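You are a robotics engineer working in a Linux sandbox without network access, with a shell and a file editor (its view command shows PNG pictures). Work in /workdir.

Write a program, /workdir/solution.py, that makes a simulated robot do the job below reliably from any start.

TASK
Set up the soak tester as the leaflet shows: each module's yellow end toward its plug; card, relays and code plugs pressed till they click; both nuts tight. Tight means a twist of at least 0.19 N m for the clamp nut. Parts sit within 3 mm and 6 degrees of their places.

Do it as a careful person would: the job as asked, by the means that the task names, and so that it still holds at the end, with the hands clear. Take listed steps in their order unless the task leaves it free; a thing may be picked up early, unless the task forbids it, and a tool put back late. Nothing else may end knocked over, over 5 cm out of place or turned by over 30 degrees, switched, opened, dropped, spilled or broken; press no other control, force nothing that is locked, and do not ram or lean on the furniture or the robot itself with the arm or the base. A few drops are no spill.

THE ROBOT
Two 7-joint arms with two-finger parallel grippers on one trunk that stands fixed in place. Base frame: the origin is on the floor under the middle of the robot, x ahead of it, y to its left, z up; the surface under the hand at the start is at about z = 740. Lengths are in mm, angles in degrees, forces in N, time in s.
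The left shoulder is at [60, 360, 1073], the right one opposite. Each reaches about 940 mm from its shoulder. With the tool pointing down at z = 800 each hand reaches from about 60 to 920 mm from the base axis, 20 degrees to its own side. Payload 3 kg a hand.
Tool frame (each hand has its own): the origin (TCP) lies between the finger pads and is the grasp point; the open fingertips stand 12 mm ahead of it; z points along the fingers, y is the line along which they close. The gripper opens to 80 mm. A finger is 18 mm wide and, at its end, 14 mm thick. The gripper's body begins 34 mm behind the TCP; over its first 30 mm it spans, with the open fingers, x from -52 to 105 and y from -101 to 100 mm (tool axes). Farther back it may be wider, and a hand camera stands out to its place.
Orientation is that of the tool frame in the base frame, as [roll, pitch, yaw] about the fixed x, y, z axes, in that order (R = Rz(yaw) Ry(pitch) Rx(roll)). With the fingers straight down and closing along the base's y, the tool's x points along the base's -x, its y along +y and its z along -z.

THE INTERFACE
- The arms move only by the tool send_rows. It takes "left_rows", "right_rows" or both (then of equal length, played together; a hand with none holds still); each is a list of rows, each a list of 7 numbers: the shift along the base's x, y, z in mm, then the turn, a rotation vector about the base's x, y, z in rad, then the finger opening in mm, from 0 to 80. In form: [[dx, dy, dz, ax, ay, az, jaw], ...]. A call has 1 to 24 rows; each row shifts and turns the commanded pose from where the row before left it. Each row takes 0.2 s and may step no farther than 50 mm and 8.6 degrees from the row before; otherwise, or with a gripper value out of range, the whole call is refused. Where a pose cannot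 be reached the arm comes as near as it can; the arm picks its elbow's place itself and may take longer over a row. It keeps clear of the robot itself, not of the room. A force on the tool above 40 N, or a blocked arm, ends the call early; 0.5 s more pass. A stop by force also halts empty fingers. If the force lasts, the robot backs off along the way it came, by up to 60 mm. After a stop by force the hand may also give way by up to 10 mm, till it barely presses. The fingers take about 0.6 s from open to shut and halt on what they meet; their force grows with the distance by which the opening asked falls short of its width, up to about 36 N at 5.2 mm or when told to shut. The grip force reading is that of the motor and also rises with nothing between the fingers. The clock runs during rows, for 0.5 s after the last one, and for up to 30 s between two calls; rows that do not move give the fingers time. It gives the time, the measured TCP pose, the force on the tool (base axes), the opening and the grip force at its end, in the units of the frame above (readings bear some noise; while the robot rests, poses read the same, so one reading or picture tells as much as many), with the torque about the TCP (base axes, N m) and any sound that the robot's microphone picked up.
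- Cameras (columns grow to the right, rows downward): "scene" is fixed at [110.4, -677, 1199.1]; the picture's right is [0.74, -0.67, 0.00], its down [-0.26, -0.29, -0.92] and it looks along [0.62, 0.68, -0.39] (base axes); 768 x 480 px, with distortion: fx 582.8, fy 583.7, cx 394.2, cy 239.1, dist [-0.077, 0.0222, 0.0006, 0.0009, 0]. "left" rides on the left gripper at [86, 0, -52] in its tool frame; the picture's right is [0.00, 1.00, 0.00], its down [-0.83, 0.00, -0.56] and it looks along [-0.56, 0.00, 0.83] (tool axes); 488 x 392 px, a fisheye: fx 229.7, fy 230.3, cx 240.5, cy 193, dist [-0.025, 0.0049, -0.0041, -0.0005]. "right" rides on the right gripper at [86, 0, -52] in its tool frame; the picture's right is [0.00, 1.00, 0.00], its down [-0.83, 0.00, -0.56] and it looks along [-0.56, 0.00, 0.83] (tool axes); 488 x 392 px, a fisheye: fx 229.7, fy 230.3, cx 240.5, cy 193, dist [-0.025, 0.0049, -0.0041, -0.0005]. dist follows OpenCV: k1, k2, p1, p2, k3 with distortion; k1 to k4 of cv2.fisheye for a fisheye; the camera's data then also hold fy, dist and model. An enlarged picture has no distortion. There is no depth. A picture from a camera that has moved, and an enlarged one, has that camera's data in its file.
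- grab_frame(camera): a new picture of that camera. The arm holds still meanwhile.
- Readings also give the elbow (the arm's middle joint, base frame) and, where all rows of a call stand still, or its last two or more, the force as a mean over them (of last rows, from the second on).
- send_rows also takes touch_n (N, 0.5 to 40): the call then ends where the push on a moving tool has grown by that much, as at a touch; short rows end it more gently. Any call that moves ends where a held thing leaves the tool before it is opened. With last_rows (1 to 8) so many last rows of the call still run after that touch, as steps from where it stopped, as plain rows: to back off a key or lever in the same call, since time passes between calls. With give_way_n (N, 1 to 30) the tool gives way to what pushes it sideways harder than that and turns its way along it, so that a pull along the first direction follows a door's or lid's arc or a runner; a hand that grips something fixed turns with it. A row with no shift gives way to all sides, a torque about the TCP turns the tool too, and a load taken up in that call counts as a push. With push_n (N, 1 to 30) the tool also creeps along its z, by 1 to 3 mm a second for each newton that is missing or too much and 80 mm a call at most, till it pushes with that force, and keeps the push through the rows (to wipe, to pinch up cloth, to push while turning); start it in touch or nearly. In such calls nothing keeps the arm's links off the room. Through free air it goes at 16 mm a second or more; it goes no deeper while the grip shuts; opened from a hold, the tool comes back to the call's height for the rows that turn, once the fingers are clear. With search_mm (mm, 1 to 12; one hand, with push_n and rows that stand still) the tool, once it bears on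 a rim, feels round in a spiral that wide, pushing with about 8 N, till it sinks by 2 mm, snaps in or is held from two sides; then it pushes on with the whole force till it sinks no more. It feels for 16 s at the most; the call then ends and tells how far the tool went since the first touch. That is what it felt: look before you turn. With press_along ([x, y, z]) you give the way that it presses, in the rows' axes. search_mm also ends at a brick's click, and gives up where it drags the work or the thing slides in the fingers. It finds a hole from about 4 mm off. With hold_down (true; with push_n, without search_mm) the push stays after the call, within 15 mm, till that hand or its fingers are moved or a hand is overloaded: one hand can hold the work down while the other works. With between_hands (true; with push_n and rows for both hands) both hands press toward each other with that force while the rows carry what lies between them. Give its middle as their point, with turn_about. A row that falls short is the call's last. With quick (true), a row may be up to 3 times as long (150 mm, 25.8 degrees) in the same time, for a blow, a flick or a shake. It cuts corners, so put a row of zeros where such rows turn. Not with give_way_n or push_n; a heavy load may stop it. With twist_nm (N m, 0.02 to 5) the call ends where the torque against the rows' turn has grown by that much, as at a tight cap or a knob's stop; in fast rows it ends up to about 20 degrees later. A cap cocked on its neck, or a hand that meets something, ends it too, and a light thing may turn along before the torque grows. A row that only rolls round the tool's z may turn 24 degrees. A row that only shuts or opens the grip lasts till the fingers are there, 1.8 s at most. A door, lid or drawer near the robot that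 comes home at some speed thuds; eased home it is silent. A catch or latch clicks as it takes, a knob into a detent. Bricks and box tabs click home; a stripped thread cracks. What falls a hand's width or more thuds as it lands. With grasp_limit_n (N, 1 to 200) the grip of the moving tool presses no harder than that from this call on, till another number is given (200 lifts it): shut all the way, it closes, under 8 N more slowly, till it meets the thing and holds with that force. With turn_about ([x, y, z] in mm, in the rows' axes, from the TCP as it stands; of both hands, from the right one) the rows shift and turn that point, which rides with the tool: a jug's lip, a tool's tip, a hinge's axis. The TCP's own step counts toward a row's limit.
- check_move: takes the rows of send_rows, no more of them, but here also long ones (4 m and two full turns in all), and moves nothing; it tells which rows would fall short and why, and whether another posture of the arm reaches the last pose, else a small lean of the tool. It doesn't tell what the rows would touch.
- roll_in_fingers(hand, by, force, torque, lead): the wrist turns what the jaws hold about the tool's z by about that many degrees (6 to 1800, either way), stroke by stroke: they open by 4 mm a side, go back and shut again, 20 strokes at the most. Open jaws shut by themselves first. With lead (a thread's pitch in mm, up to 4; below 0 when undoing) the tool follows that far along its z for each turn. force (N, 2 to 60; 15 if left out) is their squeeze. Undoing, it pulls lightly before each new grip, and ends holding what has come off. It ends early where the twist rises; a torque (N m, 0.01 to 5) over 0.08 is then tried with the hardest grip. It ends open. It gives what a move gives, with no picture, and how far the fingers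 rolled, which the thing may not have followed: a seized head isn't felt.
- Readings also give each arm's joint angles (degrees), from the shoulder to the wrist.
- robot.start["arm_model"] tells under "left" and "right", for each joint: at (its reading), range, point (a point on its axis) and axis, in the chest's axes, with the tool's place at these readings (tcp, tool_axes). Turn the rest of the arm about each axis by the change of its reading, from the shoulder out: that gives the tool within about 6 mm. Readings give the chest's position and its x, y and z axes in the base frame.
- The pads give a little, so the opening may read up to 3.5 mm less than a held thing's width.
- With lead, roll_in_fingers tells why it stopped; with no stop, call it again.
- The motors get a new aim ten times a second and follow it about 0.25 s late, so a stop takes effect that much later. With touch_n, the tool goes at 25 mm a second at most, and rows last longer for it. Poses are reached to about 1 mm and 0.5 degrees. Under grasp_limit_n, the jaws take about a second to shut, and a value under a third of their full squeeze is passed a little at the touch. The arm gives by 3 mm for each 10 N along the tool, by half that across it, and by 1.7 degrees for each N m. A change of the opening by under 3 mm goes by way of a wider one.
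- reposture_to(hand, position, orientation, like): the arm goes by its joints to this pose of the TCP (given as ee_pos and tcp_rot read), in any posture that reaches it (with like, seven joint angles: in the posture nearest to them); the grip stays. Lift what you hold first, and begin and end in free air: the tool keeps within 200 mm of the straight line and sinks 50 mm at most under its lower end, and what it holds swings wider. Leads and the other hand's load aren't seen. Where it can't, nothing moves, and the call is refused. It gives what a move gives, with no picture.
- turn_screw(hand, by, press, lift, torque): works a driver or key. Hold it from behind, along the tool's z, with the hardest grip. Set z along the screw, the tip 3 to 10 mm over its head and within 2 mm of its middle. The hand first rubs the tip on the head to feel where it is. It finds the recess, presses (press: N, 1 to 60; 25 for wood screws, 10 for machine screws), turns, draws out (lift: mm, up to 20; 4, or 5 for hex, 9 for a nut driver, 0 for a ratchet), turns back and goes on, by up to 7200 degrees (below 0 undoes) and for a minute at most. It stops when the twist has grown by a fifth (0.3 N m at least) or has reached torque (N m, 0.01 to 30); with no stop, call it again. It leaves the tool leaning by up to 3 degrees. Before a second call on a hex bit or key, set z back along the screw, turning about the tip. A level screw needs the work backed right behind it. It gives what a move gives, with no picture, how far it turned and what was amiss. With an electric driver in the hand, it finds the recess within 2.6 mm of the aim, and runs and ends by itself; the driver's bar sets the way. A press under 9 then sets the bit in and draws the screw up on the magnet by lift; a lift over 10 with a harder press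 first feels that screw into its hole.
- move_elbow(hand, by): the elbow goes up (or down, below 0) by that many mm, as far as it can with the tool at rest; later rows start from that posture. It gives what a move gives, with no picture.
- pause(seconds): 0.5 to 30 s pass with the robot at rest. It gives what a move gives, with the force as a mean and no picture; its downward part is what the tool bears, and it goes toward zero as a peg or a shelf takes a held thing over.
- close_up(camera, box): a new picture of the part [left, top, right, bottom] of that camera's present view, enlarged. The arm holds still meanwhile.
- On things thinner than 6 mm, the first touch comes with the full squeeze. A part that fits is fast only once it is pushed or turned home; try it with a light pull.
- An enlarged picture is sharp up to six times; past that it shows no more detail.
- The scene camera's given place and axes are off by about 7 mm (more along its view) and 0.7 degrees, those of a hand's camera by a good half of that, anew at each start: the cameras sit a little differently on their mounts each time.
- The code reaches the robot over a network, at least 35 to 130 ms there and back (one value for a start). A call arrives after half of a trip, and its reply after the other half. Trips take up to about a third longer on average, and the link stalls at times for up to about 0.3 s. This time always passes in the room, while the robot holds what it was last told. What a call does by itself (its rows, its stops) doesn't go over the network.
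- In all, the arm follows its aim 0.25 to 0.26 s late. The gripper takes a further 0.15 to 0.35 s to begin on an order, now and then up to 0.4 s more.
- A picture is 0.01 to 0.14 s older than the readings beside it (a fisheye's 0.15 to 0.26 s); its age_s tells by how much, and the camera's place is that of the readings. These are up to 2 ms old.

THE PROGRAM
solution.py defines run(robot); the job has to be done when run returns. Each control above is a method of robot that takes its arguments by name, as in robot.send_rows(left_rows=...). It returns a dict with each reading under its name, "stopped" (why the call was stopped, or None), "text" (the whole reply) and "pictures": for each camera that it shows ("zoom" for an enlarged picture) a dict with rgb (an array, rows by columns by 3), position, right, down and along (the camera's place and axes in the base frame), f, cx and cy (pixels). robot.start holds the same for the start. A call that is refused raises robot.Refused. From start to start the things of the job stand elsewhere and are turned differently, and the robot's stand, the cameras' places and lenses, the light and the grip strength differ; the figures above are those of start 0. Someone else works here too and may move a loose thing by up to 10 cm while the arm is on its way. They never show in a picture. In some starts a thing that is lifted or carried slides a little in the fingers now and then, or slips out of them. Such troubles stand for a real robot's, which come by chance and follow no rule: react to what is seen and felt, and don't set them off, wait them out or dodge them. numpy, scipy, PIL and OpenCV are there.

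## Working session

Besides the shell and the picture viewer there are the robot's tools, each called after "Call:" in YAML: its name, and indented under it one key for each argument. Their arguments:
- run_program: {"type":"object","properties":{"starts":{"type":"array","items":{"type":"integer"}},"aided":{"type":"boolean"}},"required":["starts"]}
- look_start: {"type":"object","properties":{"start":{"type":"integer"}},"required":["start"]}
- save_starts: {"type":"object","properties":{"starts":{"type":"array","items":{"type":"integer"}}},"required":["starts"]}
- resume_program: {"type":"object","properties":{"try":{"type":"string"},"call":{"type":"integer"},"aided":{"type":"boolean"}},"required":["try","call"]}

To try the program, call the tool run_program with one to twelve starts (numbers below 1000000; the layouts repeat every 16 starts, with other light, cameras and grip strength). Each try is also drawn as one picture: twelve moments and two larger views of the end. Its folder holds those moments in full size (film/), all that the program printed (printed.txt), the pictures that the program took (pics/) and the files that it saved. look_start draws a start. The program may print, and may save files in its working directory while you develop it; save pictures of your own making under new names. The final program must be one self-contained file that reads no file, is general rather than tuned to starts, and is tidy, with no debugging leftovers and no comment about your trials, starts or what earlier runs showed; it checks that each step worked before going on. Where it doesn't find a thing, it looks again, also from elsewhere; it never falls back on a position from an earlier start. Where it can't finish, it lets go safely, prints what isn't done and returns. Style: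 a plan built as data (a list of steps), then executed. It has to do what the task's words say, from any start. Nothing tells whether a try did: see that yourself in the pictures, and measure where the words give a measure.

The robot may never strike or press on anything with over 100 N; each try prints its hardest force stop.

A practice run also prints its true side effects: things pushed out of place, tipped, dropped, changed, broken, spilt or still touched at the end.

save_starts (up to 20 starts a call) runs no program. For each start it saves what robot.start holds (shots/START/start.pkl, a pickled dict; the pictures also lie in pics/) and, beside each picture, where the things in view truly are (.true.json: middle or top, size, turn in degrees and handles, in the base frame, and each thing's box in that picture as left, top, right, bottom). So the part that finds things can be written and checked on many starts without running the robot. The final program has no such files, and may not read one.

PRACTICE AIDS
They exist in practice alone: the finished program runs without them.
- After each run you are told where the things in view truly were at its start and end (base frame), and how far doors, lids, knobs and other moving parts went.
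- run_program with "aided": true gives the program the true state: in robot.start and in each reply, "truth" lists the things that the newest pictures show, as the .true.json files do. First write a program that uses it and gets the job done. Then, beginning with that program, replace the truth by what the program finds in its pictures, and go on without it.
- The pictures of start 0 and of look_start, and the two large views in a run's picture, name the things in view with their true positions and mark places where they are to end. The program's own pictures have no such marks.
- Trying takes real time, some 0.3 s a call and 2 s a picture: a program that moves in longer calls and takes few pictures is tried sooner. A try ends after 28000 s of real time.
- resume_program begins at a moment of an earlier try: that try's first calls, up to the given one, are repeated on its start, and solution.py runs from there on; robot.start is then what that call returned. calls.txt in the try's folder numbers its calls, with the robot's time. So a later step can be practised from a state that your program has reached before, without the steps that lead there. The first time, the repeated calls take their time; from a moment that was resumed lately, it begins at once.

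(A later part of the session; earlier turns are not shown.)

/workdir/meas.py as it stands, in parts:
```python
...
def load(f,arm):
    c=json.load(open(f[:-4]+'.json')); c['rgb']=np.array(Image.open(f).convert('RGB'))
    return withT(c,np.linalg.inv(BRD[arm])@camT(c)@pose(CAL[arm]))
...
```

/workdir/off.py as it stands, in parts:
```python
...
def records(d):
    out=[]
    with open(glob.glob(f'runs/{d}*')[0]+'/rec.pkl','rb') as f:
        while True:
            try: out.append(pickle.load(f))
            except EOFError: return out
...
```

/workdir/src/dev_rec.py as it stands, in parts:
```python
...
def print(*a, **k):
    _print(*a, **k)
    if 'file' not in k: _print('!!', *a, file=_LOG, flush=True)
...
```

```bash
cd /workdir && cat src/e_cell.py; cat off.py bundle.py mont.py
```

```text
# ---------------------------------------------------------------- the work

@dataclass
class Step:
    name: str
    kind: Kind
    seat: np.ndarray


PLAN = ([Step(f'socket {n}', SOCKET, shift(0, y)) for n, y in enumerate(CHANNELS, 1)]
        + [Step(f'module {n}', MODULE, shift(0, y, 7)) for n, y in enumerate(CHANNELS, 1)]
        + [Step('card', CARD, shift(SLOT_X, 0, 2.5))]
        + [Step(f'relay {n}', RELAY, shift(RELAY_X, y)) for n, y in enumerate(CHANNELS, 1)]
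        + [Step(kind.name, kind, shift(PLUG_X, y)) for kind, y in zip(PLUGS, CHANNELS)]
        + [Step('clamp bar', BAR, shift(STUD_X))]
        + [Step('left nut', NUT, shift(STUD_X, STUD_Y, 34)), Step('right nut', NUT, shift(STUD_X, -STUD_Y, 34))])

HAND_OVER_COST = 14.0
SEARCH = ((0, 0), (1.1, 0), (-1.1, 0), (0, 0.9), (0, -0.9), (2.2, 0), (-2.2, 0),
          (1.2, 1.1), (-1.2, -1.1), (1.2, -1.1), (-1.2, 1.1), (3.3, 0), (-3.3, 0))
NUT_TORQUE = 0.3
SURVEYS = (((-100, 130, 226), (-100, 330, 226)),
           ((-60, 50, 200), (-60, 240, 200), (-70, 440, 200)),
           ((-140, 90, 260), (-140, 390, 260)))


@dataclass
class Load:
    """A part in the fingers: its pose in the tool's frame, and how it looked there at first."""
    leg: Leg
    held: np.ndarray
    looked: np.ndarray
    width: float


class Cell:
    """The two arms and what is known of the things on the bench."""

    def __init__(self, robot):
        self.arms = [Arm(robot, 'left'), Arm(robot, 'right')]
        self.parts, self.holder, self.leaflet = [], [], []
        self.busy, self.load = None, None

    def solids(self, without=None):
        return (TESTER + self.holder + self.leaflet
                + [box.at(part.pose) for part in self.parts if part is not without for box in part.kind.solids])

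    def loose(self, kind):
        return [part for part in self.parts if part.kind is kind and not part.seated]

    def wanted(self, kind):
        return sum(step.kind is kind for step in PLAN) - sum(p.kind is kind and p.seated for p in self.parts)

    # ---- moving about

    def park(self, arm):
        goal = inverse(arm.frame) @ tool_pose([480, 470 * arm.side, 1020])
        arm.move(shift(z=max(0, goal[2, 3] - 160 - arm.aim[2, 3])) @ arm.aim, goal, step=45)

    def use(self, arm):
        """One arm works at a time; the other waits at the side."""
        if self.busy not in (None, arm):
            self.park(self.busy)
        self.busy = arm

    def travel(self, arm, goal, jaw=None):
        """Goes up, across and down; a load is carried no higher than it has to be."""
        load = self.load
        solids = self.solids(load and load.leg.part)
        opening = load.width if load else max(arm.reading('width'), jaw or 0)
        start, berth = arm.aim, 6 if load else 20

        def clear(pose):
            return (room_for_hand(pose, opening, solids, berth + 1) > berth
                    and (not load or room_for_part(load.leg.part.kind, pose @ load.held, solids, 7) > 6))

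        def way(height, corner):
            a, b = (shift(z=max(0, height - pose[2, 3])) @ pose for pose in (start, goal))
            if not corner:
                return [a, b]
            middle = arm.between(a, b, [0.5])[0]
            middle[:2, 3] = (a[0, 3], b[1, 3]) if a[0, 3] < b[0, 3] else (b[0, 3], a[1, 3])
            return [a, middle, b]

        for height, corner in product(np.arange(min(start[2, 3], goal[2, 3]), 240, 6), (False, True)[:1 + bool(load)]):
            stops = way(height, corner)
            if all(clear(pose) for a, b in zip(stops, stops[1:]) for pose in
                   arm.between(a, b, np.linspace(0, 1, int(max(gap(a, b) / 8, angle_between(a, b) / 4)) + 2))):
                break
        else:
            stops = way(140, False)
        stops = [start, *stops, goal]
        arm.move(*(b for a, b in zip(stops, stops[1:]) if gap(a, b) > 0.1 or b is goal), step=25 if load else 40, jaw=jaw)

    # ---- looking

    def prepare(self):
        for arm in self.arms:
            self.park(arm)
        for arm in self.arms:
            self.use(arm)
            for x, y in ((680, 110), (640, 0), (680, 250), (600, 150)):
                arm.move(tool_pose([x, y * arm.side, 980]))
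                arm.gain = bench_gain(arm.picture())
                tester = find_tester(arm.picture())
                if tester is not None:
                    break
            else:
                raise Trouble('the tester is not to be seen')
            arm.work_in(tester)
            calibrate(arm)
            gauge_fingers(arm)

    def survey(self, round_number=0):
        """Looks the bench over with both hands and notes the loose parts anew."""
        seen, wide = [], []
        for arm in sorted(self.arms, key=lambda a: a is not self.busy):
            self.use(arm)
            zooms = []
            for x, y, z in SURVEYS[round_number % len(SURVEYS)]:
                self.travel(arm, tool_pose([x, y * arm.side, z]), jaw=80)
                wide.append(arm.picture())
                zooms += [arm.close_up(prism(rect(middle, y * arm.side, depth, 270), BENCH), 0)
                          for middle, depth in ((-140, 200), (60, 240))]
            seen.append((zooms, wide[-len(zooms) // 2:]))
        self.leaflet = self.leaflet or [box for box in [find_leaflet(wide)] if box]
        self.parts = [part for part in self.parts if part.seated]
        for kind in KINDS:
            level = BENCH + (6 if kind is CARD else 0)
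            solids = [PLATE] + [box.at(part.pose) for part in self.parts for box in part.kind.solids]
            found = [f for zooms, whole in seen if self.wanted(kind)
                     for f in recognise(zooms + whole * (kind is BAR), kind, level, solids + self.holder * (kind is not CARD))]
            for f in distinct(found, kind)[:self.wanted(kind)]:
                self.parts.append(Part(kind, f.pose))
                if kind is CARD:
                    self.holder = [HOLDER.at(shift(*f.pose[:3, 3]) @ turn(z=yaw_of(f.pose)))]
        log('survey', round_number, {k.name: self.wanted(k) - len(self.loose(k)) for k in KINDS if self.wanted(k) != len(self.loose(k))}, [b.pose[:2, 3] for b in self.leaflet])  #DBG

    def viewpoints(self, arm, kind, pose, hover, solids):
        """Two poses over the hover pose from which the part is seen from well apart."""
        corners = apply(pose, kind.box.corners())
        axes, rays = turn(z=yaw_of(hover @ DOWN)), []
        for ahead, aside, up in product((-20, 10, 40, 70), (0, 50, -50), np.array([35, 70]) + 0.4 * max(kind.size)):
            tool = shift(*apply(axes, [ahead, aside, up])) @ hover
            lens = arm.lens(tool)
            if (arm.reaches(tool) and lens.inside(lens.project(corners), 12).all()
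                    and room_for_hand(tool, 80, solids, 16) > 15):
                ray = lens.eye - corners.mean(0)
                rays.append((tool, ray / np.linalg.norm(ray)))
        if len(rays) < 2:
            return [shift(z=up) @ hover for up in (90, 45)]
        last = (hover @ MOUNT)[:3, 3] - corners.mean(0)
        last /= np.linalg.norm(last)
        a, b = min(combinations(rays, 2), key=lambda p: max(p[0][1] @ p[1][1], p[0][1] @ last, p[1][1] @ last)
                   - 0.05 * max(p[0][1][2], p[1][1][2]))
        return sorted((a[0], b[0]), key=lambda tool: -tool[2, 3])

    def measure(self, views, part, pose, reaches):
        """The pose of a part that lies about, from close views."""
        kind = part.kind
        lean = 3 if kind is CARD else 0.15
        found = fit(views, kind, pose, (6, 6, 1, lean, lean, 0.01 if kind is NUT else 15), reaches, self.solids(part))
        log('  seen', len(views), (found.pose - pose)[:3, 3], round(found.share, 2), 'z', round(found.pose[2, 3], 1))  #DBG
        if found.share < 0.55 or coloured(views[0], kind, found.pose) < 0.2:
            raise Trouble(f'the {kind.name} is not where it was')
        return found.pose

    def look_in_hand(self, view, part, held):
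        """The part's pose in the tool's frame as one view shows it."""
        axes = view.tool @ shift(*apply(held, part.kind.box.pose[:3, 3]) * (part.kind is not BAR))
        found = fit([view], part.kind, view.tool @ held, (2, 0.5, 2, 1, 6, 1), (4, 2, 1, 0.6, 0.4), self.solids(part), axes)
        return Fit(inverse(view.tool) @ found.pose, found.share, found.count)

    # ---- choosing the way

    def choose(self, step):
        """The next carry toward a seat: straight there, or to a spot where a better grip can be had."""
        best, bound = None, np.inf
        for part in self.loose(step.kind):
            leg = best_leg(self.arms, part, step.seat, self.solids(part), True, bound)
            best, bound = (leg, leg.cost) if leg else (best, bound)
        if step.kind is CARD or bound < HAND_OVER_COST:
            return best
        for spot in free_spots(step.kind, self.solids(), (-120, step.seat[1, 3] / 2 + 40 * (step.kind is not NUT))):
            second = best_leg(self.arms, Part(step.kind, spot), step.seat, self.solids(), True, bound - HAND_OVER_COST)
            for part in self.loose(step.kind) if second else ():
                rest = second.cost + HAND_OVER_COST
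                leg = best_leg(self.arms, part, spot, self.solids(part), False, 2 * (bound - rest))
                best, bound = (leg, leg.cost / 2 + rest) if leg else (best, bound)
        return best

    # ---- taking and putting

    def take(self, leg):
        """Looks at the part from three sides, grips it and lifts it clear."""
        arm, part, grip, pose = leg.arm, leg.part, leg.grip, leg.start
        kind, solids = part.kind, self.solids(part)
        self.use(arm)
        rise = shift(z=kind.size[2] + TIP + 14 - grip.tool[2, 3])
        first, second = self.viewpoints(arm, kind, pose, rise @ pose @ grip.tool, solids)
        self.travel(arm, first, jaw=80)
        views = [arm.close_up(apply(pose, kind.box.corners()), 14)]
        pose = self.measure(views, part, pose, (6, 3, 1.5, 0.7))
        arm.move(second, step=25)
        views.append(arm.close_up(apply(pose, kind.box.corners())))
        pose = self.measure(views, part, pose, (3, 1.5, 0.7))
        arm.move(rise @ pose @ grip.tool, step=25, jaw=grip.width + 9)
        arm.play([arm.aim] * 2)
        views.append(arm.close_up(apply(pose, kind.box.corners())))
        part.pose = pose = self.measure(views, part, pose, (1.5, 0.8, 0.5, 0.4))
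        if kind is not BAR and coloured(views[-1], kind, pose) < 0.1 and kind.colour != 'white':
            raise Trouble(f'the {kind.name} is not where it was')
        arm.move(shift(z=arm.overhang) @ pose @ grip.tool, step=6, touch_n=8)
        width = arm.set_jaw(0)
        if not grip.width - 5 < width < grip.width + 2:
            raise Trouble(f'the fingers did not close on the {kind.name}')
        view = arm.close_up(apply(pose, kind.box.corners()), 6)
        held = inverse(view.tool) @ pose
        if not grip.roll:
            centred = self.centred(kind, held)
            axes = view.tool @ shift(*apply(centred, kind.box.pose[:3, 3]) * (kind is not BAR))
            found = fit([view], kind, view.tool @ centred, (0.1, 0.4, 0.1, 0.3, 0.1, 0.5), (1.5, 0.8, 0.5), solids, axes)
            held = inverse(view.tool) @ found.pose
            log('  grip', width, apply(held, kind.box.pose[:3, 3]) - apply(centred, kind.box.pose[:3, 3]), turn_of(held @ inverse(centred)), round(found.share, 2))  #DBG
        dump('take', kind.name, views + [view], pose)  #DBG
        self.load = Load(leg, held, self.look_in_hand(view, part, held).pose, width)
        arm.move(shift(z=16 if kind is CARD else 8) @ arm.aim, step=5)

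    @staticmethod
    def centred(kind, held):
        """The pose in the hand after the pads have squared the part up and brought it to their middle."""
        middle = apply(held, kind.box.pose[:3, 3])
        side = held[:3, np.abs(held[1, :3]).argmax()]
        side = side * np.sign(side[1])
        square = turn(*np.degrees(np.cross(side, [0, 1, 0])))
        return shift(middle[0], 0, middle[2]) @ square @ shift(*-middle) @ held

    def check_load(self):
        """Makes sure that the part is still in the fingers, and notes how it has slid there."""
        load = self.load
        arm, part = load.leg.arm, load.leg.part
        if abs(arm.reading('width') - load.width) > 3:
            raise Trouble(f'the {part.kind.name} has left the fingers')
        view = arm.close_up(apply(arm.pose @ load.held, part.kind.box.corners()), 20)
        now = self.look_in_hand(view, part, load.looked)
        middle = part.kind.box.pose[:3, 3]
        slide = apply(now.pose, middle) - apply(load.looked, middle)
        ray = apply(load.looked, middle) - MOUNT[:3, 3]
        ray /= np.linalg.norm(ray)
        log('  hand', slide, 'across', round(np.cross(slide, ray)[1], 2), turn_of(now.pose @ inverse(load.looked)), round(now.share, 2), arm.reading('width'))  #DBG
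        dump('hand', part.kind.name, [view], view.tool @ load.held)  #DBG
        if np.linalg.norm(np.cross(slide, ray)) > 0.6 or abs(slide @ ray) > 2.5 or angle_between(now.pose, load.looked) > 3:
            log('  SLID')  #DBG
            load.held, load.looked = now.pose @ inverse(load.looked) @ load.held, now.pose

    def height_over(self, goal):
        return (self.load.leg.arm.pose @ self.load.held)[2, 3] - goal[2, 3]

    def let_go(self, goal):
        """Opens the fingers a little and draws the hand up."""
        load, self.load = self.load, None
        arm, part = load.leg.arm, load.leg.part
        arm.set_jaw(load.width + 5)
        part.pose = goal
        arm.move(shift(z=part.kind.size[2] + 18) @ arm.aim, step=8)

    def set_down(self, goal):
        """Stands the load on the bench."""
        load = self.load
        arm = load.leg.arm
        self.travel(arm, shift(z=9) @ goal @ inverse(load.held))
        self.check_load()
        arm.move(shift(z=4) @ goal @ inverse(load.held), step=3, touch_n=6)
        arm.feel(9, 3)
        log('  down', round(self.height_over(goal), 2))  #DBG
        self.let_go(goal)

    def guide_in(self, seat):
        """Lowers the load onto its guides, trying round about if it lands beside them."""
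        load = self.load
        arm, kind = load.leg.arm, load.leg.part.kind
        how, solids = HANDLING[kind], self.solids(load.leg.part)
        self.travel(arm, shift(z=how.entry + 8) @ seat @ inverse(load.held))
        self.check_load()
        tool = seat @ inverse(load.held)
        release = next((lift for lift in np.arange(0, how.drop, 0.25)
                        if room_for_hand(shift(z=lift - arm.overhang) @ tool, load.width + 5, solids) > 0.4), how.drop)
        for across in SEARCH:
            aim = shift(*apply(turn(z=yaw_of(tool @ DOWN)), [*across, 0])) @ tool
            for height in (5, 3.2, 1.6)[any(across):]:
                arm.creep(shift(z=how.entry + height) @ aim)
            log('  over', across, (arm.pose - aim)[:2, 3], end='')  #DBG
            arm.feel(how.entry + 1.6 - (release or -2), 10 if how.clicks else 7)
            log(' left', round(self.height_over(seat), 2), 'of', release, (arm.pose - aim)[:2, 3], arm.reading('wrist_force'), arm.heard)  #DBG
            if self.height_over(seat) < max(release + 1, how.entry - 3):
                return release
            arm.move(shift(z=how.entry + 3 - self.height_over(seat)) @ arm.aim, step=2)
        raise Trouble(f'the {kind.name} does not go in')

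    def press_home(self, seat):
        arm = self.load.leg.arm
        for force in (15, 22, 30):
            if 'snap' in arm.heard or 'click' in arm.heard:
                return
            arm.feel(self.height_over(seat) + 0.4 * force, force)
            log('  press', force, round(self.height_over(seat), 2), arm.heard)  #DBG
        if 'snap' not in arm.heard and 'click' not in arm.heard:
            raise Trouble('no click was heard')

    def tighten(self, seat):
        arm = self.load.leg.arm
        for _ in range(4):
            reply = arm.command('roll_in_fingers', by=1500, force=20, torque=NUT_TORQUE, lead=1.25)
            log('  roll', round(self.height_over(seat), 2), reply['stopped'], [l for l in reply['text'].split('\n') if not l.startswith(('left_', 'right_', 'chest'))], arm.reading('width'))  #DBG
            if 'twist' in reply['text'] or reply['stopped']:
                break
        arm.jaw = float(arm.reading('width'))
        self.load.width = arm.jaw

    def seat(self, leg):
        """Puts the load in its place and makes sure that it sits there."""
        arm, part, seat = leg.arm, leg.part, leg.goal
        arm.heard = ''
        release = self.guide_in(seat)
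        if HANDLING[part.kind].clicks:
            self.press_home(seat)
        elif part.kind is NUT:
            self.tighten(seat)
        elif self.height_over(seat) > release + 1:
            arm.feel(self.height_over(seat) - (release or -2), 12)
            log('  more', round(self.height_over(seat), 2))  #DBG
        self.let_go(seat)
        view = arm.close_up(apply(seat, part.kind.box.corners()), 15)
        found = fit([view], part.kind, seat, (1, 1, 2, 2, 2, 3), (3, 1.5, 0.8, 0.5), self.solids(part))
        log('  seated', (found.pose - seat)[:3, 3], turn_of(inverse(seat) @ found.pose), round(found.share, 2))  #DBG
        dump('seated', part.kind.name, [view], seat)  #DBG
        part.seated = True

    def recover(self):
        """After trouble: gets the hand empty and clear."""
        arm, load = self.busy, self.load
        arm.restart()
        if load and abs(arm.reading('width') - load.width) < 3:
            arm.move(shift(z=HANDLING[load.leg.part.kind].entry + 5) @ arm.aim, step=4)
            self.set_down(load.leg.part.pose)
        else:
            self.load = None
            arm.set_jaw(arm.reading('width') + 6)
            arm.move(shift(z=max(0, 90 - arm.aim[2, 3])) @ arm.aim, step=10)
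            arm.picture()  #DBG

    def carry_out(self, step):
        """Does one step of the plan. Tells whether it is done."""
        surveys = 0
        for _ in range(8):
            try:
                leg = self.choose(step)
                if leg is None:
                    raise Trouble(f'no {step.kind.name} is within reach')
                log(step.name, 'call', CALLS[0], leg.arm.name, 'final' if leg.final else f'via {leg.goal[:2, 3]}', round(leg.cost, 1), leg.start[:2, 3], round(yaw_of(leg.start)), 'grip', leg.grip.width, leg.grip.tool[:3, 3], turn_of(leg.grip.tool @ DOWN).round())  #DBG
                self.take(leg)
                if leg.final:
                    self.seat(leg)
                    return True
                self.set_down(leg.goal)
            except Trouble as trouble:
                print(f'{step.name}: {trouble}')
                log('TROUBLE call', CALLS[0], self.busy.pose[:3, 3], self.busy.heard)  #DBG
                self.recover()
                self.survey(surveys)
                surveys += 1
                if surveys > 3:  #DBG
                    break  #DBG
        return False


def run(robot):
    robot = Rec(robot)  #DBG
    cell = Cell(robot)
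    cell.prepare()
    cell.survey()
    for step in PLAN:
        if not cell.carry_out(step):
            print('not done:', step.name)
            break
    cell.park(cell.busy)
# offline helpers
import pickle, glob, json, time
log=print
for _f in ('a_base','b_tester','c_parts','d_plan'): exec(open(f'/workdir/src/{_f}.py').read())
np.set_printoptions(precision=2, suppress=True, linewidth=170)
class FakeArm:
    def __init__(s,corr,frame,gain=np.ones(3),w=80): s.correction,s.frame,s.gain,s.w=corr,frame,gain,w
    def reading(s,what): return s.w
def surveys():
    for d in sorted(glob.glob('runs/009_*')+glob.glob('runs/010_*')):
        S=pickle.load(open(d+'/survey.pkl','rb')); n=int(d.split('start')[1]); out={}
        for arm in ('left','right'):
            pics,corr,tester=S[arm]
            g=bench_gain(View(pics[3],FakeArm(corr,np.eye(4))))
            out[arm]=([View(p,FakeArm(corr,tester,g)) for p in pics],tester)
        yield n,out,json.load(open(f'shots/{n}/pics/000_scene.true.json'))['things']
def draw(view,items,solids=()):
    im=np.clip(view.rgb,0,255).astype(np.uint8).copy()
    for kind,pose in items:
        for sh in kind.shapes:
            p,n=outline_of(view,kind,sh,pose,solids)
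            if len(p):
                for q in view.project(apply(pose,p)): cv2.circle(im,tuple(int(round(a)) for a in q),0,(255,0,255),-1)
    return im[::-1,::-1]
def save(ims,name,cols=4,scale=1.0):
    h=max(i.shape[0] for i in ims); w=max(i.shape[1] for i in ims)
    W=np.zeros((h*((len(ims)+cols-1)//cols),w*min(cols,len(ims)),3),np.uint8)
    for k,i in enumerate(ims): W[k//cols*h:k//cols*h+i.shape[0],k%cols*w:k%cols*w+i.shape[1]]=i
    if scale!=1: W=cv2.resize(W,None,fx=scale,fy=scale,interpolation=cv2.INTER_AREA)
    cv2.imwrite(name,W[...,::-1])
from PIL import Image
CAL0={'right':np.array([-0.13,-2.17,1.51,-0.11,0.05,-0.47]),'left':np.array([0.74,2.38,6.02,-0.07,-0.21,-0.08])}
BRD0={'right':nudge(np.array([779.67,-50.77,754.11,0,0,0.1])),'left':nudge(np.array([780.18,-50.61,753.39,0,0,-0.05]))}
def load4(k,arm):
    f=f'runs/004_start0/pics/{k:03d}_zoom'; c=json.load(open(f+'.json')); c['rgb']=np.array(Image.open(f+'.png').convert('RGB'))
    return View(c,FakeArm(nudge(CAL0[arm]),BRD0[arm],np.ones(3)*1.05))
def records(d):
    out=[]
    with open(glob.glob(f'runs/{d}*')[0]+'/rec.pkl','rb') as f:
        while True:
            try: out.append(pickle.load(f))
            except EOFError: return out
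def pic(R,i):
    p=list(R[i][2]['pictures'].values())[0]
    return {**p,'rgb':cv2.imdecode(p['rgb'],1)}
KN={k.name:k for k in KINDS}
def dumps(d,R=None):
    R=R or records(d); out=[]
    with open(glob.glob(f'runs/{d}*')[0]+'/dump.pkl','rb') as f:
        while True:
            try: tag,name,vs,pose=pickle.load(f)
            except EOFError: return out
            views=[]
            for call,cam,tool,op,gain in vs:
                v=View(pic(R,call),FakeArm(np.eye(4),np.eye(4),gain,op)); v.camera,v.tool=cam,tool; v.call=call; v.arm=R[call][1]['camera']; views.append(v)
            out.append((tag,KN[name],views,pose))
from off import *
import sys, copy
from scipy.sparse import lil_matrix
def groups(dirs, names):
    G=[]
    for d in dirs:
        D=dumps(d)
        for n,(tag,k,vs,p) in enumerate(D):
            if tag=='take' and k.name in names:
                g=dict(kind=k,pose=p,views=vs[:3],hand=[vs[3]])
                if n+1<len(D) and D[n+1][0]=='hand':
                    h=D[n+1][2][0]
                    g['air']=h; g['move']=h.tool@inverse(vs[3].tool)
                G.append(g)
    return G
def bundle(G, free, use_air=True, iters=3):
    """free: list of (shape, comp) comp: cx cy cz sx sy z0 z1"""
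    th=np.zeros(len(free)); base={id(g['kind']):copy.deepcopy(g['kind'].shapes) for g in G}
    def warp(kind,si,P,th):
        c=base[id(kind)][si].corners; lo,hi=c.min(0),c.max(0); u=(P-lo)/np.maximum(hi-lo,1e-6); Q=P.copy()
        sj=si-(len(kind.shapes)-len(G[0]['kind'].shapes))
        for t,(s,comp) in zip(th,free):
            if sj not in (s if isinstance(s,tuple) else (s,)): continue
            if comp[0]=='c': Q[:,'xyz'.index(comp[1])]+=t
            elif comp[0]=='s': a='xyz'.index(comp[1]); Q[:,a]+=t*(u[:,a]-.5)
            elif comp=='z0': Q[:,2]+=t*(1-u[:,2])
            elif comp=='z1': Q[:,2]+=t*u[:,2]
        return Q
    X=np.zeros((len(G),8))
    def poses(g,x):
        p=g['pose']@nudge([*x[:3],x[6],x[7],x[3]]); out=[(v,p) for v in g['views']]
        if use_air and 'air' in g:
            t=g['hand'][0].tool; h=Cell_centred(g['kind'],inverse(t)@p)
            out.append((g['air'],g['air'].tool@shift(0,x[4],0)@turn(z=x[5])@h))
        return out
    for it,reach in enumerate((1,.7,.5)[:iters]):
        obs=[]
        for gi,g in enumerate(G):
            k=g['kind']
            for vi,(v,p) in enumerate(poses(g,X[gi])):
                for si,sh in enumerate(base[id(k)]):
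                    kk=copy.copy(k); kk.shapes=[Shape(warp(k,j,s.corners,th),s.tone,s.facing) for j,s in enumerate(base[id(k)])]
                    pts,nn=outline_of(v,kk,kk.shapes[si],p,[HOLDER.at(p)] if k is CARD and vi<3 else [])
                    if len(pts)<2: continue
                    sc=v.pixels_per_mm(p[:3,3]); span=max(reach*sc,2); off=np.arange(-span-4,span+4.1,.5); px=v.project(apply(p,pts))
                    fall=-2*gaussian_filter1d(v.profiles(sh.tone,px,nn,off),2.4,axis=1,order=1); fall=np.sqrt(np.maximum(fall,0))*np.exp(-.25*(off/span)**2)
                    o,h,tr=peaks(fall[:,7:-7],off[7:-7]); ok=tr&(h>1.3)
                    b=pts.copy()
                    for _ in range(4): b=b+pts-warp(k,si,b,th)
                    obs.append((gi,vi,si,b[ok],nn[ok],(px+nn*o[:,None])[ok],sc,len(ok)))
        def f(v):
            t=v[:len(free)]; x=v[len(free):].reshape(-1,8); PP=[poses(g,x[i]) for i,g in enumerate(G)]
            r=[((PP[gi][vi][0].project(apply(PP[gi][vi][1],warp(G[gi]['kind'],si,b,t)))-q)*nn).sum(1)/sc for gi,vi,si,b,nn,q,sc,_ in obs if len(b)]
            return np.concatenate(r+[.3*t,(x*[.02,.02,.02,.02,.2,.2,*([.02 if G[0]['kind'] is CARD else 5]*2)]).ravel()])
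        n=sum(len(o[3]) for o in obs); S=lil_matrix((n+len(free)+X.size,len(free)+X.size),dtype=int); a=0
        for o in obs: S[a:a+len(o[3]),:len(free)]=1; S[a:a+len(o[3]),len(free)+8*o[0]:len(free)+8*o[0]+8]=1; a+=len(o[3])
        for j in range(len(free)+X.size): S[n+j,j]=1
        r=least_squares(f,np.r_[th,X.ravel()],loss='cauchy',f_scale=.1,jac_sparsity=S,max_nfev=12,diff_step=None,x_scale=1.)
        th=r.x[:len(free)]; X=r.x[len(free):].reshape(-1,8)
    k=G[0]['kind']
    print(k.name,len(G),'med',np.median(np.abs(r.fun[:n])).round(3),'z',np.array([(g['pose']@nudge([*x[:3],0,0,0]))[2,3] for g,x in zip(G,X)]).round(1),'dx',X[:,0].round(1))
    for si,s in enumerate(base[id(k)]):
        c=warp(k,si,s.corners,th); print('   ',si,'centre',((c.min(0)+c.max(0))/2)[:2],'size',np.ptp(c,axis=0)[:2],'z',c[:,2].min().round(2),c[:,2].max().round(2))
    return X
def Cell_centred(kind,held):
    middle = apply(held, kind.box.pose[:3, 3]); side = held[:3, np.abs(held[1, :3]).argmax()]; side = side * np.sign(side[1])
    return shift(middle[0], 0, middle[2]) @ turn(*np.degrees(np.cross(side, [0, 1, 0]))) @ shift(*-middle) @ held
FREE={'module':[(0,'sx'),(0,'sy'),(0,'z1'),(1,'cx'),(1,'cz'),(1,'sx'),(1,'sy'),(2,'cx'),(2,'cz'),(2,'sx'),(2,'sy')],
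 'socket':[(0,'sx'),(0,'sy'),(0,'z1'),((1,2),'cz'),((1,2),'sx'),((1,2),'sy')],
 'relay':[(0,'sx'),(0,'sy'),(0,'z1'),(1,'cz'),(1,'sx'),(1,'sy')],
 'plug':[(0,'sx'),(0,'sy'),(0,'z1'),(1,'sx'),(1,'sy'),(1,'z0'),(1,'z1')],
 'card':[(0,'sy'),(1,'sx'),(1,'sy'),(1,'cz'),(2,'sx'),(2,'sy'),(2,'z0'),((3,4),'cx'),((3,4),'cz'),((3,4),'sy'),((3,4),'sz')],
 'nut':[(0,'sx'),(0,'sy'),(0,'z0'),(1,'cz'),(1,'sx'),(1,'sy')]}
if __name__=='__main__':
    dirs=sys.argv[2:]
    for name in sys.argv[1].split(','):
        G=groups(dirs,[name] if name!='plug' else ['red plug','yellow plug','blue plug'])[:14]
        if G: bundle(G,FREE[name])
import sys, glob
from PIL import Image
# usage: mont.py out cols scale rot files...
out, cols, scale, rot = sys.argv[1], int(sys.argv[2]), float(sys.argv[3]), int(sys.argv[4])
fs = sys.argv[5:]
ims = [Image.open(f).convert('RGB') for f in fs]
if rot: ims = [i.rotate(180) for i in ims]
ims = [i.resize((int(i.width*scale), int(i.height*scale)), Image.LANCZOS) for i in ims]
w = max(i.width for i in ims); h = max(i.height for i in ims)
W = Image.new('RGB', (w*cols, h*((len(ims)+cols-1)//cols)))
for k, i in enumerate(ims): W.paste(i, ((k % cols)*w, (k//cols)*h))
W.save(out)
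```

```bash
cd /workdir && ls runs runs/012*/ | head -60; sed 's/  */ /g' runs/012*/log.txt | grep -v '^ seen [12]' | cut -c1-190 | head -150
```

```text
runs:
002_start0
003_start0
004_start0
005_start0
006_start0
007_start0
008_start0
009_start0
009_start1
010_start10
010_start12
010_start15
010_start2
010_start3
010_start4
010_start5
010_start6
010_start7
010_start9
011_start0
012_start0

runs/012_start0/:
calls.txt
dump.pkl
film
film.png
log.txt
pics
printed.txt
rec.pkl
solution.py
left [780.15 -50.67 753.23] [ 0.06 0.09 -0.16] [0.52 2.98 6.11] [ 0.08 -0.21 0.08] 0.15
overhang 0.67
right [779.78 -50.63 754.45] [-0.03 0.02 -0.2 ] [ 0.09 -2.21 1.17] [-0.16 -0.02 -0.1 ] 0.1
overhang 0.32
survey 0 {'white plug': 1} [array([276.54, -7.89])]
socket 1 call 62 left final 3.5 [-93.09 249.97] 28 grip 32 [-6. 0. 16.14] [ 0. -8. 0.]
 seen 3 [0.01 0.01 0.01] 0.65 z -13.6
!! socket 1: the socket is not where it was
TROUBLE call 69 [-98.31 248.58 22.6 ] 
survey 0 {'white plug': 1} [array([276.54, -7.89])]
socket 1 call 89 left final 3.6 [-166.08 68.2 ] 15 grip 32 [-6. 0. 16.14] [ 0. -8. 0.]
 seen 3 [-0.02 0.01 -0.16] 1.0 z -14.1
 grip 31.2 [ 0.05 0.11 -0.04] [ 0.05 -0.04 -0.16] 1.0
 hand [ 0. -0.03 0.06] across -0.05 [-0.07 0. 0.03] 1.0 31.2
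 over (0, 0) [ 0.17 -0.43] left 0.33 of 0.0 [ 0.08 -0.44] [-2.6 1. 3.4] 
 seated [-0.43 -0.15 0.81] [-0.03 0.1 -0.01] 0.99
socket 2 call 110 left final 14.1 [-86.92 308.15] -139 grip 46 [ 0. 0. 19.89] [-24. 24. 88.]
 seen 3 [-0.13 -0.02 -0.22] 1.0 z -14.1
 grip 45.3 [-0.01 0.08 -0.14] [ 0.04 -0.02 0.17] 1.0
 hand [ 0.15 0. -0.09] across -0.01 [0.08 0.31 0.15] 1.0 45.3
 over (0, 0) [-0.13 -0.1 ] left 2.62 of 2.75 [-0.42 0.09] [-0.6 0.2 0.5] 
 seated [ 0.2 -0.13 1.15] [-0.29 -0.48 0.11] 1.0
socket 3 call 131 right final 15.3 [-94.87 164.82] -32 grip 46 [ 0. 6. 18.14] [ 6. -6. 90.]
 seen 3 [0.15 0.16 0.21] 0.89 z -13.7
 grip 45.2 [ 0.02 0.2 -0.04] [ 0.05 -0.05 -0.01] 0.98
 hand [ 0.09 -0.01 0.01] across -0.07 [ 0.14 -0.05 0.12] 0.92 45.2
 over (0, 0) [0.64 0.15] left 2.41 of 2.0 [-0.16 0.05] [0.6 0.1 0.4] 
 seated [ 0.24 -0.83 1.03] [-0.26 -0.19 -0.12] 1.0
socket 4 call 152 left via [-190. 60.] 2.2 [ 41.9 203.59] 26 grip 32 [ 0. 0. 15.6] [ 0. -4. 0.]
 seen 3 [ 0.11 -0.04 -0.13] 1.0 z -13.9
 grip 31.5 [ 0.03 0.1 -0.06] [ 0.03 -0.03 -0.1 ] 1.0
 hand [0.12 0.02 1.35] across -1.16 [-0.07 -0.32 0.05] 0.99 31.2
 SLID
 down -0.17
socket 4 call 170 right final 8.1 [-190. 60.] 0 grip 46 [ 0. 0. 17.6] [ 3. -3. 90.]
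 seen 3 [-0.06 -0.08 -0.51] 0.99 z -13.7
 grip 45.5 [-0.05 0.26 -0.12] [ 0.23 -0.01 -0.15] 0.99
 hand [ 0.11 -0.01 -0. ] across -0.06 [ 0.12 -0.05 0.11] 0.8 45.5
 over (0, 0) [-0.34 0.36] left 1.36 of 1.75 [-0.04 -0.04] [-0.2 -0.2 0.2] 
 seated [ 0. -0.77 0.96] [-0.17 -0.21 0.05] 0.99
module 1 call 191 left final 8.1 [-97.91 399.12] -9 grip 15 [ 0. 0. 14.8] [ 0. -4. 0.]
 seen 3 [-0.03 -0.11 0.27] 0.92 z -14.7
 grip 14.4 [-0.14 0.12 -0.2 ] [ 0.02 -0. 0.21] 0.98
 hand [ 0.18 0.03 -0.14] across 0.01 [ 0.02 0.03 -0.21] 0.91 14.3
 over (0, 0) [-0.45 0.08] left 3.18 of 2.6 [-0.15 0.18] [-0.3 -0.9 -0.3] 
 seated [-0.42 0.02 1.54] [-0.28 5.67 -0.41] 0.94
module 2 call 213 left final 9.1 [-160.66 328.9 ] -32 grip 15 [ 0. 0. 15.81] [ 0. -12. 0.]
 seen 3 [-0.12 -0.23 0.06] 0.91 z -15.1
 grip 13.9 [-0.34 0.09 -0.48] [-0. 0.07 -0.08] 0.59
 hand [-0.37 -0.06 0.31] across -0.03 [ 0.09 -0.44 -0.05] 0.9 13.9
 over (0, 0) [-0.46 0.65] left 3.05 of 2.6 [-1.35 -0.15] [-0.6 -0.3 0.1] 
 seated [-0.99 -0.12 1.23] [-0.32 5.71 1.61] 0.93
module 3 call 234 left final 12.3 [ 8.35 423.42] -21 grip 15 [ 0. 0. 16.88] [ 0. -25. 0.]
 seen 3 [-0.19 -0.05 0.37] 0.95 z -14.5
 grip 13.9 [-0.26 0.12 -0.34] [0.02 0.07 0. ] 0.86
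 hand [-3.15 -0.26 1.38] across 0.87 [ 0.1 -4.37 -0.31] 0.69 13.9
 SLID
 over (0, 0) [-0.67 -0.27] left 2.62 of 2.0 [-0.57 -0.67] [-0.1 -0.5 2.4] 
 seated [-0.68 -0.23 1.86] [-0.8 1.54 0.25] 0.67
module 4 call 255 left via [-190. 60.] 3.5 [-40.95 323.25] 33 grip 15 [ 0. 0. 14.2] [0. 0. 0.]
 seen 3 [-0.04 0.02 0.42] 0.88 z -14.4
 grip 14.2 [-0.04 0.19 -0.07] [ 0.06 -0.01 -0.17] 0.95
 hand [-0.23 -0.01 0.15] across 0.01 [ 0.18 -0.3 0.06] 0.9 14.1
 down -0.3
module 4 call 272 right final 7.8 [-190. 60.] 0 grip 15 [ 0. 0. 14.2] [0. 0. 0.]
 seen 3 [ 0.01 -0.04 0.1 ] 0.94 z -14.1
 grip 14.1 [-0.08 0.31 -0.14] [0.02 0.04 0.08] 0.76
 hand [-0.39 -0.02 0.25] across 0.02 [ 0.05 -0.28 -0.19] 0.93 14.1
 over (0, 0) [-0.47 -0.58] left 2.7 of 2.6 [ 0.13 -0.77] [1. 1.4 2.2] 
 seated [0.34 0.12 0.33] [-0.17 -0.68 -0.03] 0.83
card call 293 right final 3.2 [ 125.8 -342.44] -19 grip 60 [ 0. 0. 42.35] [ 0. -20. 0.]
 seen 3 [0.07 0.4 0.15] 0.77 z -7.9
 grip 59.7 [-0.03 0.02 -0.08] [ 0.43 0. -0.87] 0.75
 hand [ 0.26 -0.04 -0.11] across -0.09 [0.19 1.03 0.31] 0.78 59.7
 over (0, 0) [-0.19 -0.3 ] left 7.79 of 0.0 [0.11 0.7 ] [1.2 0.7 1.3] 
 over (1.1, 0) [-0.09 0.22] left 0.9 of 0.0 [0.41 0.43] [ 0.7 -0.2 3.5] 
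 press 15 -0.01 snap
 seated [2.03 0.38 0.71] [ 0.04 -4.19 -0.69] 0.97
relay 1 call 318 right final 10.8 [-108.08 -203.72] 4 grip 22 [ 0. 0. 24.68] [ 0. -25. 0.]
 seen 3 [ 0.02 -0.14 -0.02] 1.0 z -13.8
 grip 21.2 [-0.03 0.32 -0.1 ] [-0. 0.01 -0.01] 0.57
 hand [ 0.12 0.01 -0.13] across 0.03 [-0.02 -3.02 0. ] 0.78 21.2
 SLID
 over (0, 0) [0.18 0.1 ] left 2.58 of 0.0 [-0.32 0.2 ] [-3.6 -3.5 7.8] 
 press 15 0.38 snap
 seated [-1.62 0.46 0.87] [ 0.19 2.73 -0.06] 0.98
relay 2 call 339 right final 4.1 [ 55.71 -280.25] 17 grip 22 [ 0. 0. 20.02] [ 0. -16. 0.]
 seen 3 [-0.04 -0.07 -0.11] 0.99 z -13.4
 grip 21.3 [-0.06 0.33 -0.12] [-0. -0.01 0.05] 1.0
 hand [ 0.03 -0.03 0.05] across -0.05 [-0.01 -0.19 -0.07] 1.0 21.3
 over (0, 0) [0.2 0.28] left 7.45 of 0.0 [-0.8 0.28] [-0.3 -1.3 -1.6] 
 over (1.1, 0) [0.1 0.28] left 7.15 of 0.0 [1.1 0.49] [ 0. -0.2 0.8] 
 over (-1.1, 0) [-0.4 -0.42] left 3.45 of 0.0 [0.6 0.48] [ 0.6 -0.5 6.6] 
 press 15 0.25 snap
 seated [-1.4 0.3 0.58] [-0.05 0.39 -0.32] 0.98
relay 3 call 368 right final 5.5 [ -36.1 -206.62] -18 grip 22 [ 0. 0. 24.02] [ 0. -16. 0.]
 seen 3 [-0.23 0.09 -0.02] 0.85 z -13.8
 grip 21.4 [-0.18 0.34 -0.27] [-0.07 0.01 0.14] 0.88
 hand [-0.11 0. 0.22] across -0.1 [-0.11 1.52 -0.09] 1.0 21.3
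 over (0, 0) [0.11 0.41] left 2.94 of 0.0 [0.31 0.32] [-2.7 -1.3 6.5] 
 press 15 0.04 snap
 seated [-1.05 0.3 0.73] [ 0.06 0.67 -0.83] 0.97
relay 4 call 389 right final 6.1 [ 11.99 -220.14] 9 grip 22 [ 0. 0. 24.02] [ 0. -16. 0.]
 seen 3 [ 0. 0. -0.] 1.0 z -13.9
 grip 21.0 [-0.01 0.29 -0. ] [0. 0. 0.02] 1.0
 hand [ 0.12 -0.01 -0.05] across -0.04 [-0.08 0.08 -0.05] 1.0 21.0
 over (0, 0) [ 0.13 -0.24] left 0.99 of 0.0 [0.23 0.26] [-2. -0.8 5.8] snap
 seated [-1.2 0.22 1.54] [-0.14 0.76 -0.33] 0.98
yellow plug call 409 right final 0.6 [-182.4 -249.62] 6 grip 15 [ 0. 0. 16.] [0. 0. 0.]
 seen 3 [-0.05 0.02 -0.47] 0.88 z -13.9
 grip 14.2 [-0.19 0.09 -0.35] [ 0.25 -0.01 -0.52] 1.0
 hand [ 2.13 0.47 -1.79] across 0.27 [-0.1 -5.78 -0.08] 0.86 14.2
 SLID
 over (0, 0) [0.53 0.04] left 8.27 of 0.0 [ 1.13 -0.36] [0.6 0.7 1.4] 
 over (1.1, 0) [-0.07 0.25] left 8.38 of 0.0 [1.73 0.36] [-0.9 0.9 1.3] 
 over (-1.1, 0) [-0.27 -0.08] left 2.45 of 0.0 [-0.07 0.42] [-0.9 0.1 6.4] 
 press 15 2.86 
 press 22 2.85 
 press 30 2.77 
!! yellow plug: no click was heard
TROUBLE call 438 [-40.44 72.34 17.01] 
 hand [-0.77 -0.14 1.19] across -0.55 [ 0.02 -3.93 -0.02] 1.0 14.2
 SLID
 down 1.92
survey 0 {} [array([276.54, -7.89])]
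yellow plug call 463 right final 0.6 [-183.79 -249.63] 3 grip 15 [ 0. 0. 16.] [0. 0. 0.]
 seen 3 [ 0.07 0.01 -0.7 ] 0.89 z -14.1
 grip 14.4 [-0.19 0.02 -0.39] [ 0.08 -0.01 -0.18] 1.0
 hand [ 0.76 -0. -0.51] across -0.01 [-0.11 -0.16 -0.07] 0.97 14.4
 over (0, 0) [-0.01 -0.33] left 0.25 of 0.0 [-0.21 -0.13] [-3.2 -3.8 5.4] snap
 seated [-1.37 -0.01 1.69] [-0.05 -1.42 0.04] 1.0
red plug call 485 left final 0.7 [-134.37 -81.71] -23 grip 15 [ 0. 0. 16.] [0. 0. 0.]
 seen 3 [-0.01 -0. 0.01] 0.89 z -13.7
 grip 14.5 [ 0.17 -0.15 0.17] [-0.02 0.01 -0.01] 0.95
 hand [ 0.43 0.09 -0.39] across 0.07 [-0.17 4.23 0.06] 0.95 14.5
 SLID
 over (0, 0) [0.61 0.02] left 7.77 of 0.0 [ 1.11 -0.18] [-0.1 -0.7 0.8] 
 over (1.1, 0) [-0.09 -0.38] left 7.67 of 0.0 [ 0.81 -0.58] [-0.2 0.4 0.6] 
 over (-1.1, 0) [-1.19 -0.19] left 0.66 of 0.0 [ 0.12 -0.19] [ 2.4 -2. 3.2] snap
 seated [-1.09 0.19 1.29] [-0.21 -1.66 -0.05] 1.0
white plug call 514 right final 0.6 [-144.42 -370.88] 16 grip 15 [ 0. 0. 16.] [0. 0. 0.]
 seen 3 [ 0.02 -0.16 -0.44] 0.88 z -13.7
 grip 14.2 [-0.09 -0.02 -0.17] [ 0.01 -0. -0.07] 0.6
 hand [ 2.77 -0.15 -1.61] across -0.27 [-0.36 -5.92 0.13] 0.88 14.2
 SLID
 over (0, 0) [ 0.04 -0.02] left 8.72 of 0.0 [ 0.24 -0.12] [1.1 0.7 1.3] 
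 over (1.1, 0) [0.74 0.79] left 8.72 of 0.0 [1.74 0.79] [0.4 0.2 1.7] 
 over (-1.1, 0) [-0.15 -0.32] left 3.09 of 0.0 [-0.55 -0.12] [-1.8 -1.2 2.2] 
 press 15 2.91 
 press 22 2.79 
```

View /workdir/start0/pics/000_scene.png

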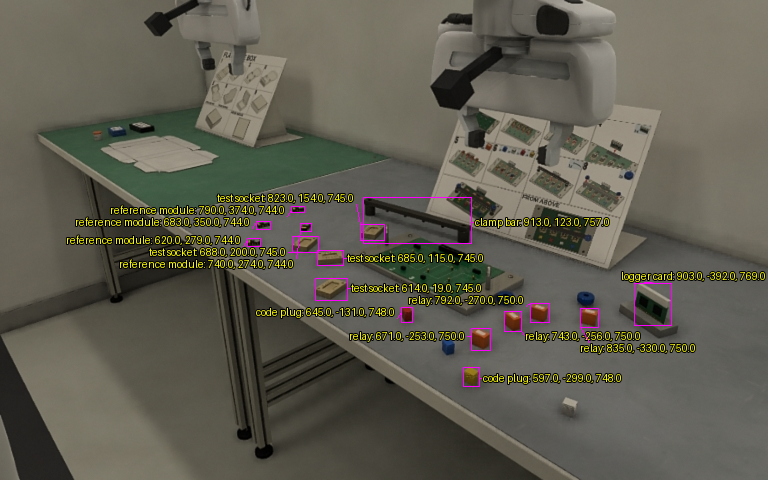

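```bash
cd /workdir && cat > t.py <<'E'
from off import *
R=records('012')
cmd={}; 
for a in ('left','right'): cmd[a]=np.array(R[0][2][a+'_ee_pos'],float)
def show(lo,hi):
    cmd={a:None for a in ('left','right')}
    for i in range(lo,hi):
        name,kw,r=R[i]
        if name!='send_rows': continue
        a='left' if 'left_rows' in kw else 'right'
        rows=np.array(kw[a+'_rows']); p=np.array(r[a+'_ee_pos'])
        if cmd[a] is None or r['stopped']: cmd[a]=p.copy(); tag='reset'
        else: cmd[a]=cmd[a]+rows[:,:3].sum(0); tag=''
        print(i,a[0],len(rows),'d',rows[:,:3].sum(0),'err',p-cmd[a],'rot',np.array(r[a+'_tcp_rot']),'q',np.array(r[a+'_joint angles']),tag,'T' if 'touch_n' in kw else '')
show(339,368); show(213,234)
E
python t.py | cut -c1-200; grep -n "" runs/012*/calls.txt | sed -n 350,356p | cut -c1-250
```

```text
340 r 16 d [  67.8  -387.93   48.94] err [0. 0. 0.] rot [-179.8   15.9 -162.5] q [-18.1  64.4  29.7  58.4 -27.4  48.   -8.9] reset 
342 r 9 d [ -1.43 104.03   0.23] err [-0.77 -0.93  0.67] rot [-179.8   16.  -163. ] q [-10.2  64.9  29.6  57.2 -30.1  48.4   0.5]  
344 r 9 d [-52.04 -67.41 -78.26] err [-0.73 -0.32  0.73] rot [ 179.9   15.7 -163.1] q [-19.3  60.9  27.3  77.8 -32.1  33.2   0.2]  
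345 r 2 d [0. 0. 0.] err [-0.73 -0.22  0.73] rot [ 179.9   15.7 -163.1] q [-19.3  60.9  27.3  77.8 -32.1  33.2   0.2]  
347 r 7 d [  0.01  -0.14 -25.85] err [-1.04 -0.18 -0.22] rot [-179.9   16.2 -162.7] q [-19.3  64.3  27.2  76.3 -34.4  31.3   0.8]  T
348 r 5 d [0. 0. 0.] err [-1.04 -0.18 -0.22] rot [-179.9   16.2 -162.7] q [-19.3  64.3  27.2  76.3 -34.4  31.3   0.8]  
350 r 4 d [0. 0. 8.] err [-1.14 -0.09  0.78] rot [-179.9   16.2 -162.7] q [-19.6  63.3  27.5  77.  -34.1  31.7   0.8]  
351 r 23 d [-14.69 302.99  19.11] err [-1.35  0.72  0.37] rot [-179.9   16.2 -179.8] q [ 15.2  71.6  18.   51.7 -31.7  45.9  38.6]  
353 r 4 d [ 0.6  -1.08 -2.95] err [-1.05  1.    0.42] rot [-179.9   16.2  179.7] q [ 15.4  72.2  17.8  50.9 -31.6  46.1  38.9]  
354 r 3 d [-0.3  -0.28 -1.85] err [-0.65 -0.22  0.67] rot [-179.9   16.2  179.7] q [ 15.3  72.3  17.7  51.1 -31.7  45.8  38.9]  
355 r 4 d [-0.4   1.22 -1.85] err [-0.45  0.06  0.81] rot [-179.9   16.2  179.7] q [ 15.5  72.7  17.7  50.5 -31.6  45.9  38.9]  
356 r 11 d [ -0.   -0.  -10.3] err [0. 0. 0.] rot [-179.9   16.2  179.7] q [ 15.5  72.5  17.6  50.9 -31.6  45.7  39. ] reset T
357 r 4 d [0.   0.   2.25] err [ 0.8  -0.   -0.45] rot [-179.9   16.2  179.7] q [ 15.5  72.5  17.6  50.7 -31.6  45.9  38.9]  
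358 r 3 d [ 1.1  -0.28  0.65] err [ 0.5  -0.02 -0.01] rot [ 179.7   16.5 -179.9] q [ 15.2  72.2  17.8  51.4 -31.6  45.1  38.5]  
359 r 4 d [ 0.3   0.02 -2.05] err [ 0.6   0.26 -0.16] rot [-179.9   16.2  179.7] q [ 15.6  73.   17.6  49.9 -31.4  46.2  38.7]  
360 r 11 d [ -0.   -0.  -10.3] err [0. 0. 0.] rot [-179.9   16.2  179.7] q [ 15.8  73.5  17.5  49.2 -31.2  46.4  38.5] reset T
361 r 4 d [0.   0.   2.55] err [-1.4  -0.8  -0.05] rot [-179.9   16.2  179.7] q [ 15.6  72.6  17.5  50.4 -31.2  46.   38.7]  
362 r 3 d [-1.9   0.32  0.25] err [-0.5  -0.22  0.19] rot [-179.9   16.2 -179.9] q [ 15.4  72.3  17.6  51.1 -31.3  45.7  38.4]  
363 r 4 d [-0.9  -0.58 -1.85] err [-0.9  -0.65  0.14] rot [-179.9   16.2  179.7] q [ 15.4  71.9  17.3  51.9 -31.4  45.3  39.2]  
364 r 11 d [ -0.   -0.  -10.3] err [0.1  0.26 5.64] rot [180.   16.5 179.6] q [ 15.7  72.8  17.1  51.  -31.4  44.9  39.2]  T
365 r 10 d [-0.   -0.   -9.45] err [-0.09  0.16 11.89] rot [180.   16.4 179.6] q [ 15.8  73.5  17.   50.2 -31.2  45.   39. ]  T
366 r 5 d [0. 0. 0.] err [ 0.01  0.26 11.09] rot [180.   16.4 179.7] q [ 15.9  73.4  16.9  50.5 -31.2  44.9  39.1]  
367 r 7 d [ 0.02  0.02 38.  ] err [-1.01 -0.36  1.09] rot [180.   16.4 179.7] q [ 15.2  69.2  17.1  54.2 -30.8  45.5  39.2]  
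214 l 13 d [-72.81 263.    15.45] err [0. 0. 0.] rot [179.7  11.8 148.5] q [-10.6  36.6  16.5 111.9 -11.1  22.5 -19.6] reset 
216 l 9 d [-52.9  -84.88  -0.11] err [-0.3   1.18 -0.39] rot [-179.9   11.9  148.3] q [ -1.8  32.   15.3 120.5 -12.3  17.7  -9.8]  
218 l 8 d [-32.49  79.44 -46.19] err [-0.21  1.04 -0.1 ] rot [-180.    11.8  148.3] q [ -9.4  33.8  14.4 128.2 -13.6   8.8 -16.5]  
219 l 2 d [0. 0. 0.] err [-0.21  0.94 -0.  ] rot [-180.    11.8  148.3] q [ -9.4  33.8  14.4 128.2 -13.6   8.8 -16.5]  
221 l 5 d [ -0.19  -0.31 -17.09] err [ 0.18  0.66 -0.12] rot [-180.    11.8  148.3] q [ -8.2  36.3  13.  127.2 -14.1   7.1 -16.1]  T
222 l 5 d [0. 0. 0.] err [ 0.18  0.66 -0.12] rot [-180.    11.8  148.3] q [ -8.2  36.3  13.  127.2 -14.1   7.1 -16.1]  
224 l 4 d [ 0.01 -0.01  8.  ] err [ 0.17  0.96 -0.82] rot [-180.    11.8  148.3] q [ -8.7  35.2  13.6 127.6 -13.9   7.9 -16.3]  
225 l 24 d [ 150.53 -305.55   24.46] err [ 0.74 -0.18  0.32] rot [-180.    12.3  179. ] q [31.4 66.5 -3.5 57.9 -4.  45.  31.9]  
226 l 4 d [ 8.18 -0.02  0.49] err [ 0.56  0.04 -0.07] rot [179.9  12.3 179.8] q [31.2 68.9 -3.6 53.4 -3.8 47.2 32.3]  
228 l 4 d [-0.74  0.64 -3.25] err [ 0.09  0.5  -0.62] rot [179.6  11.9 179.7] q [31.2 69.2 -3.7 53.1 -3.8 47.6 32.3]  
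229 l 3 d [ 0.46 -0.46 -1.25] err [ 0.63  0.26 -0.37] rot [-180.    11.6  179.8] q [30.9 69.8 -3.3 52.1 -3.5 48.1 31.9]  
230 l 3 d [-0.54  0.24 -1.85] err [ 0.17  0.91 -0.41] rot [-179.7   12.   179.9] q [30.9 69.3 -3.3 53.7 -3.5 46.6 32. ]  
231 l 3 d [-0.  0. -3.] err [-0.72  0.11  0.09] rot [-179.7   12.   179.9] q [31.  69.5 -3.3 53.6 -3.5 46.4 32.1]  T
232 l 5 d [0. 0. 0.] err [-0.82  0.01  0.09] rot [179.9  12.3 179.8] q [31.2 69.4 -3.7 53.8 -3.8 46.2 32.4]  
233 l 6 d [ 0.04 -0.03 25.6 ] err [-0.56  0.04  0.69] rot [179.9  12.3 179.8] q [31.3 66.1 -3.6 56.  -3.8 47.4 32.2]  
350:350 635.7 s send_rows
351:351 642.2 s send_rows
352:352 642.3 s close_up
353:353 643.8 s send_rows
354:354 645.0 s send_rows
355:355 646.4 s send_rows
356:356 647.5 s send_rows
```

```bash
cd /workdir && ls shots shots/1 shots/1/pics; python - <<'E'
import json,glob,cv2,numpy as np
ims=[]
for n in range(16):
    im=cv2.imread(f'shots/{n}/pics/000_scene.png')
    t=json.load(open(f'shots/{n}/pics/000_scene.true.json'))
    if n==0: print([ (x.get('name')) for x in t['things']], t.keys())
E
```

```text
shots:
0
1
10
11
12
13
14
15
2
3
4
5
6
7
8
9

shots/1:
pics
start.pkl

shots/1/pics:
000_left.json
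000_left.png
000_left.true.json
000_right.json
000_right.png
000_right.true.json
000_scene.json
000_scene.png
000_scene.true.json
['test socket', 'test socket', 'test socket', 'test socket', 'reference module', 'reference module', 'reference module', 'reference module', 'clamp bar', 'logger card', 'relay', 'relay', 'relay', 'relay', 'code plug', 'code plug'] dict_keys(['time_s', 'things'])
```

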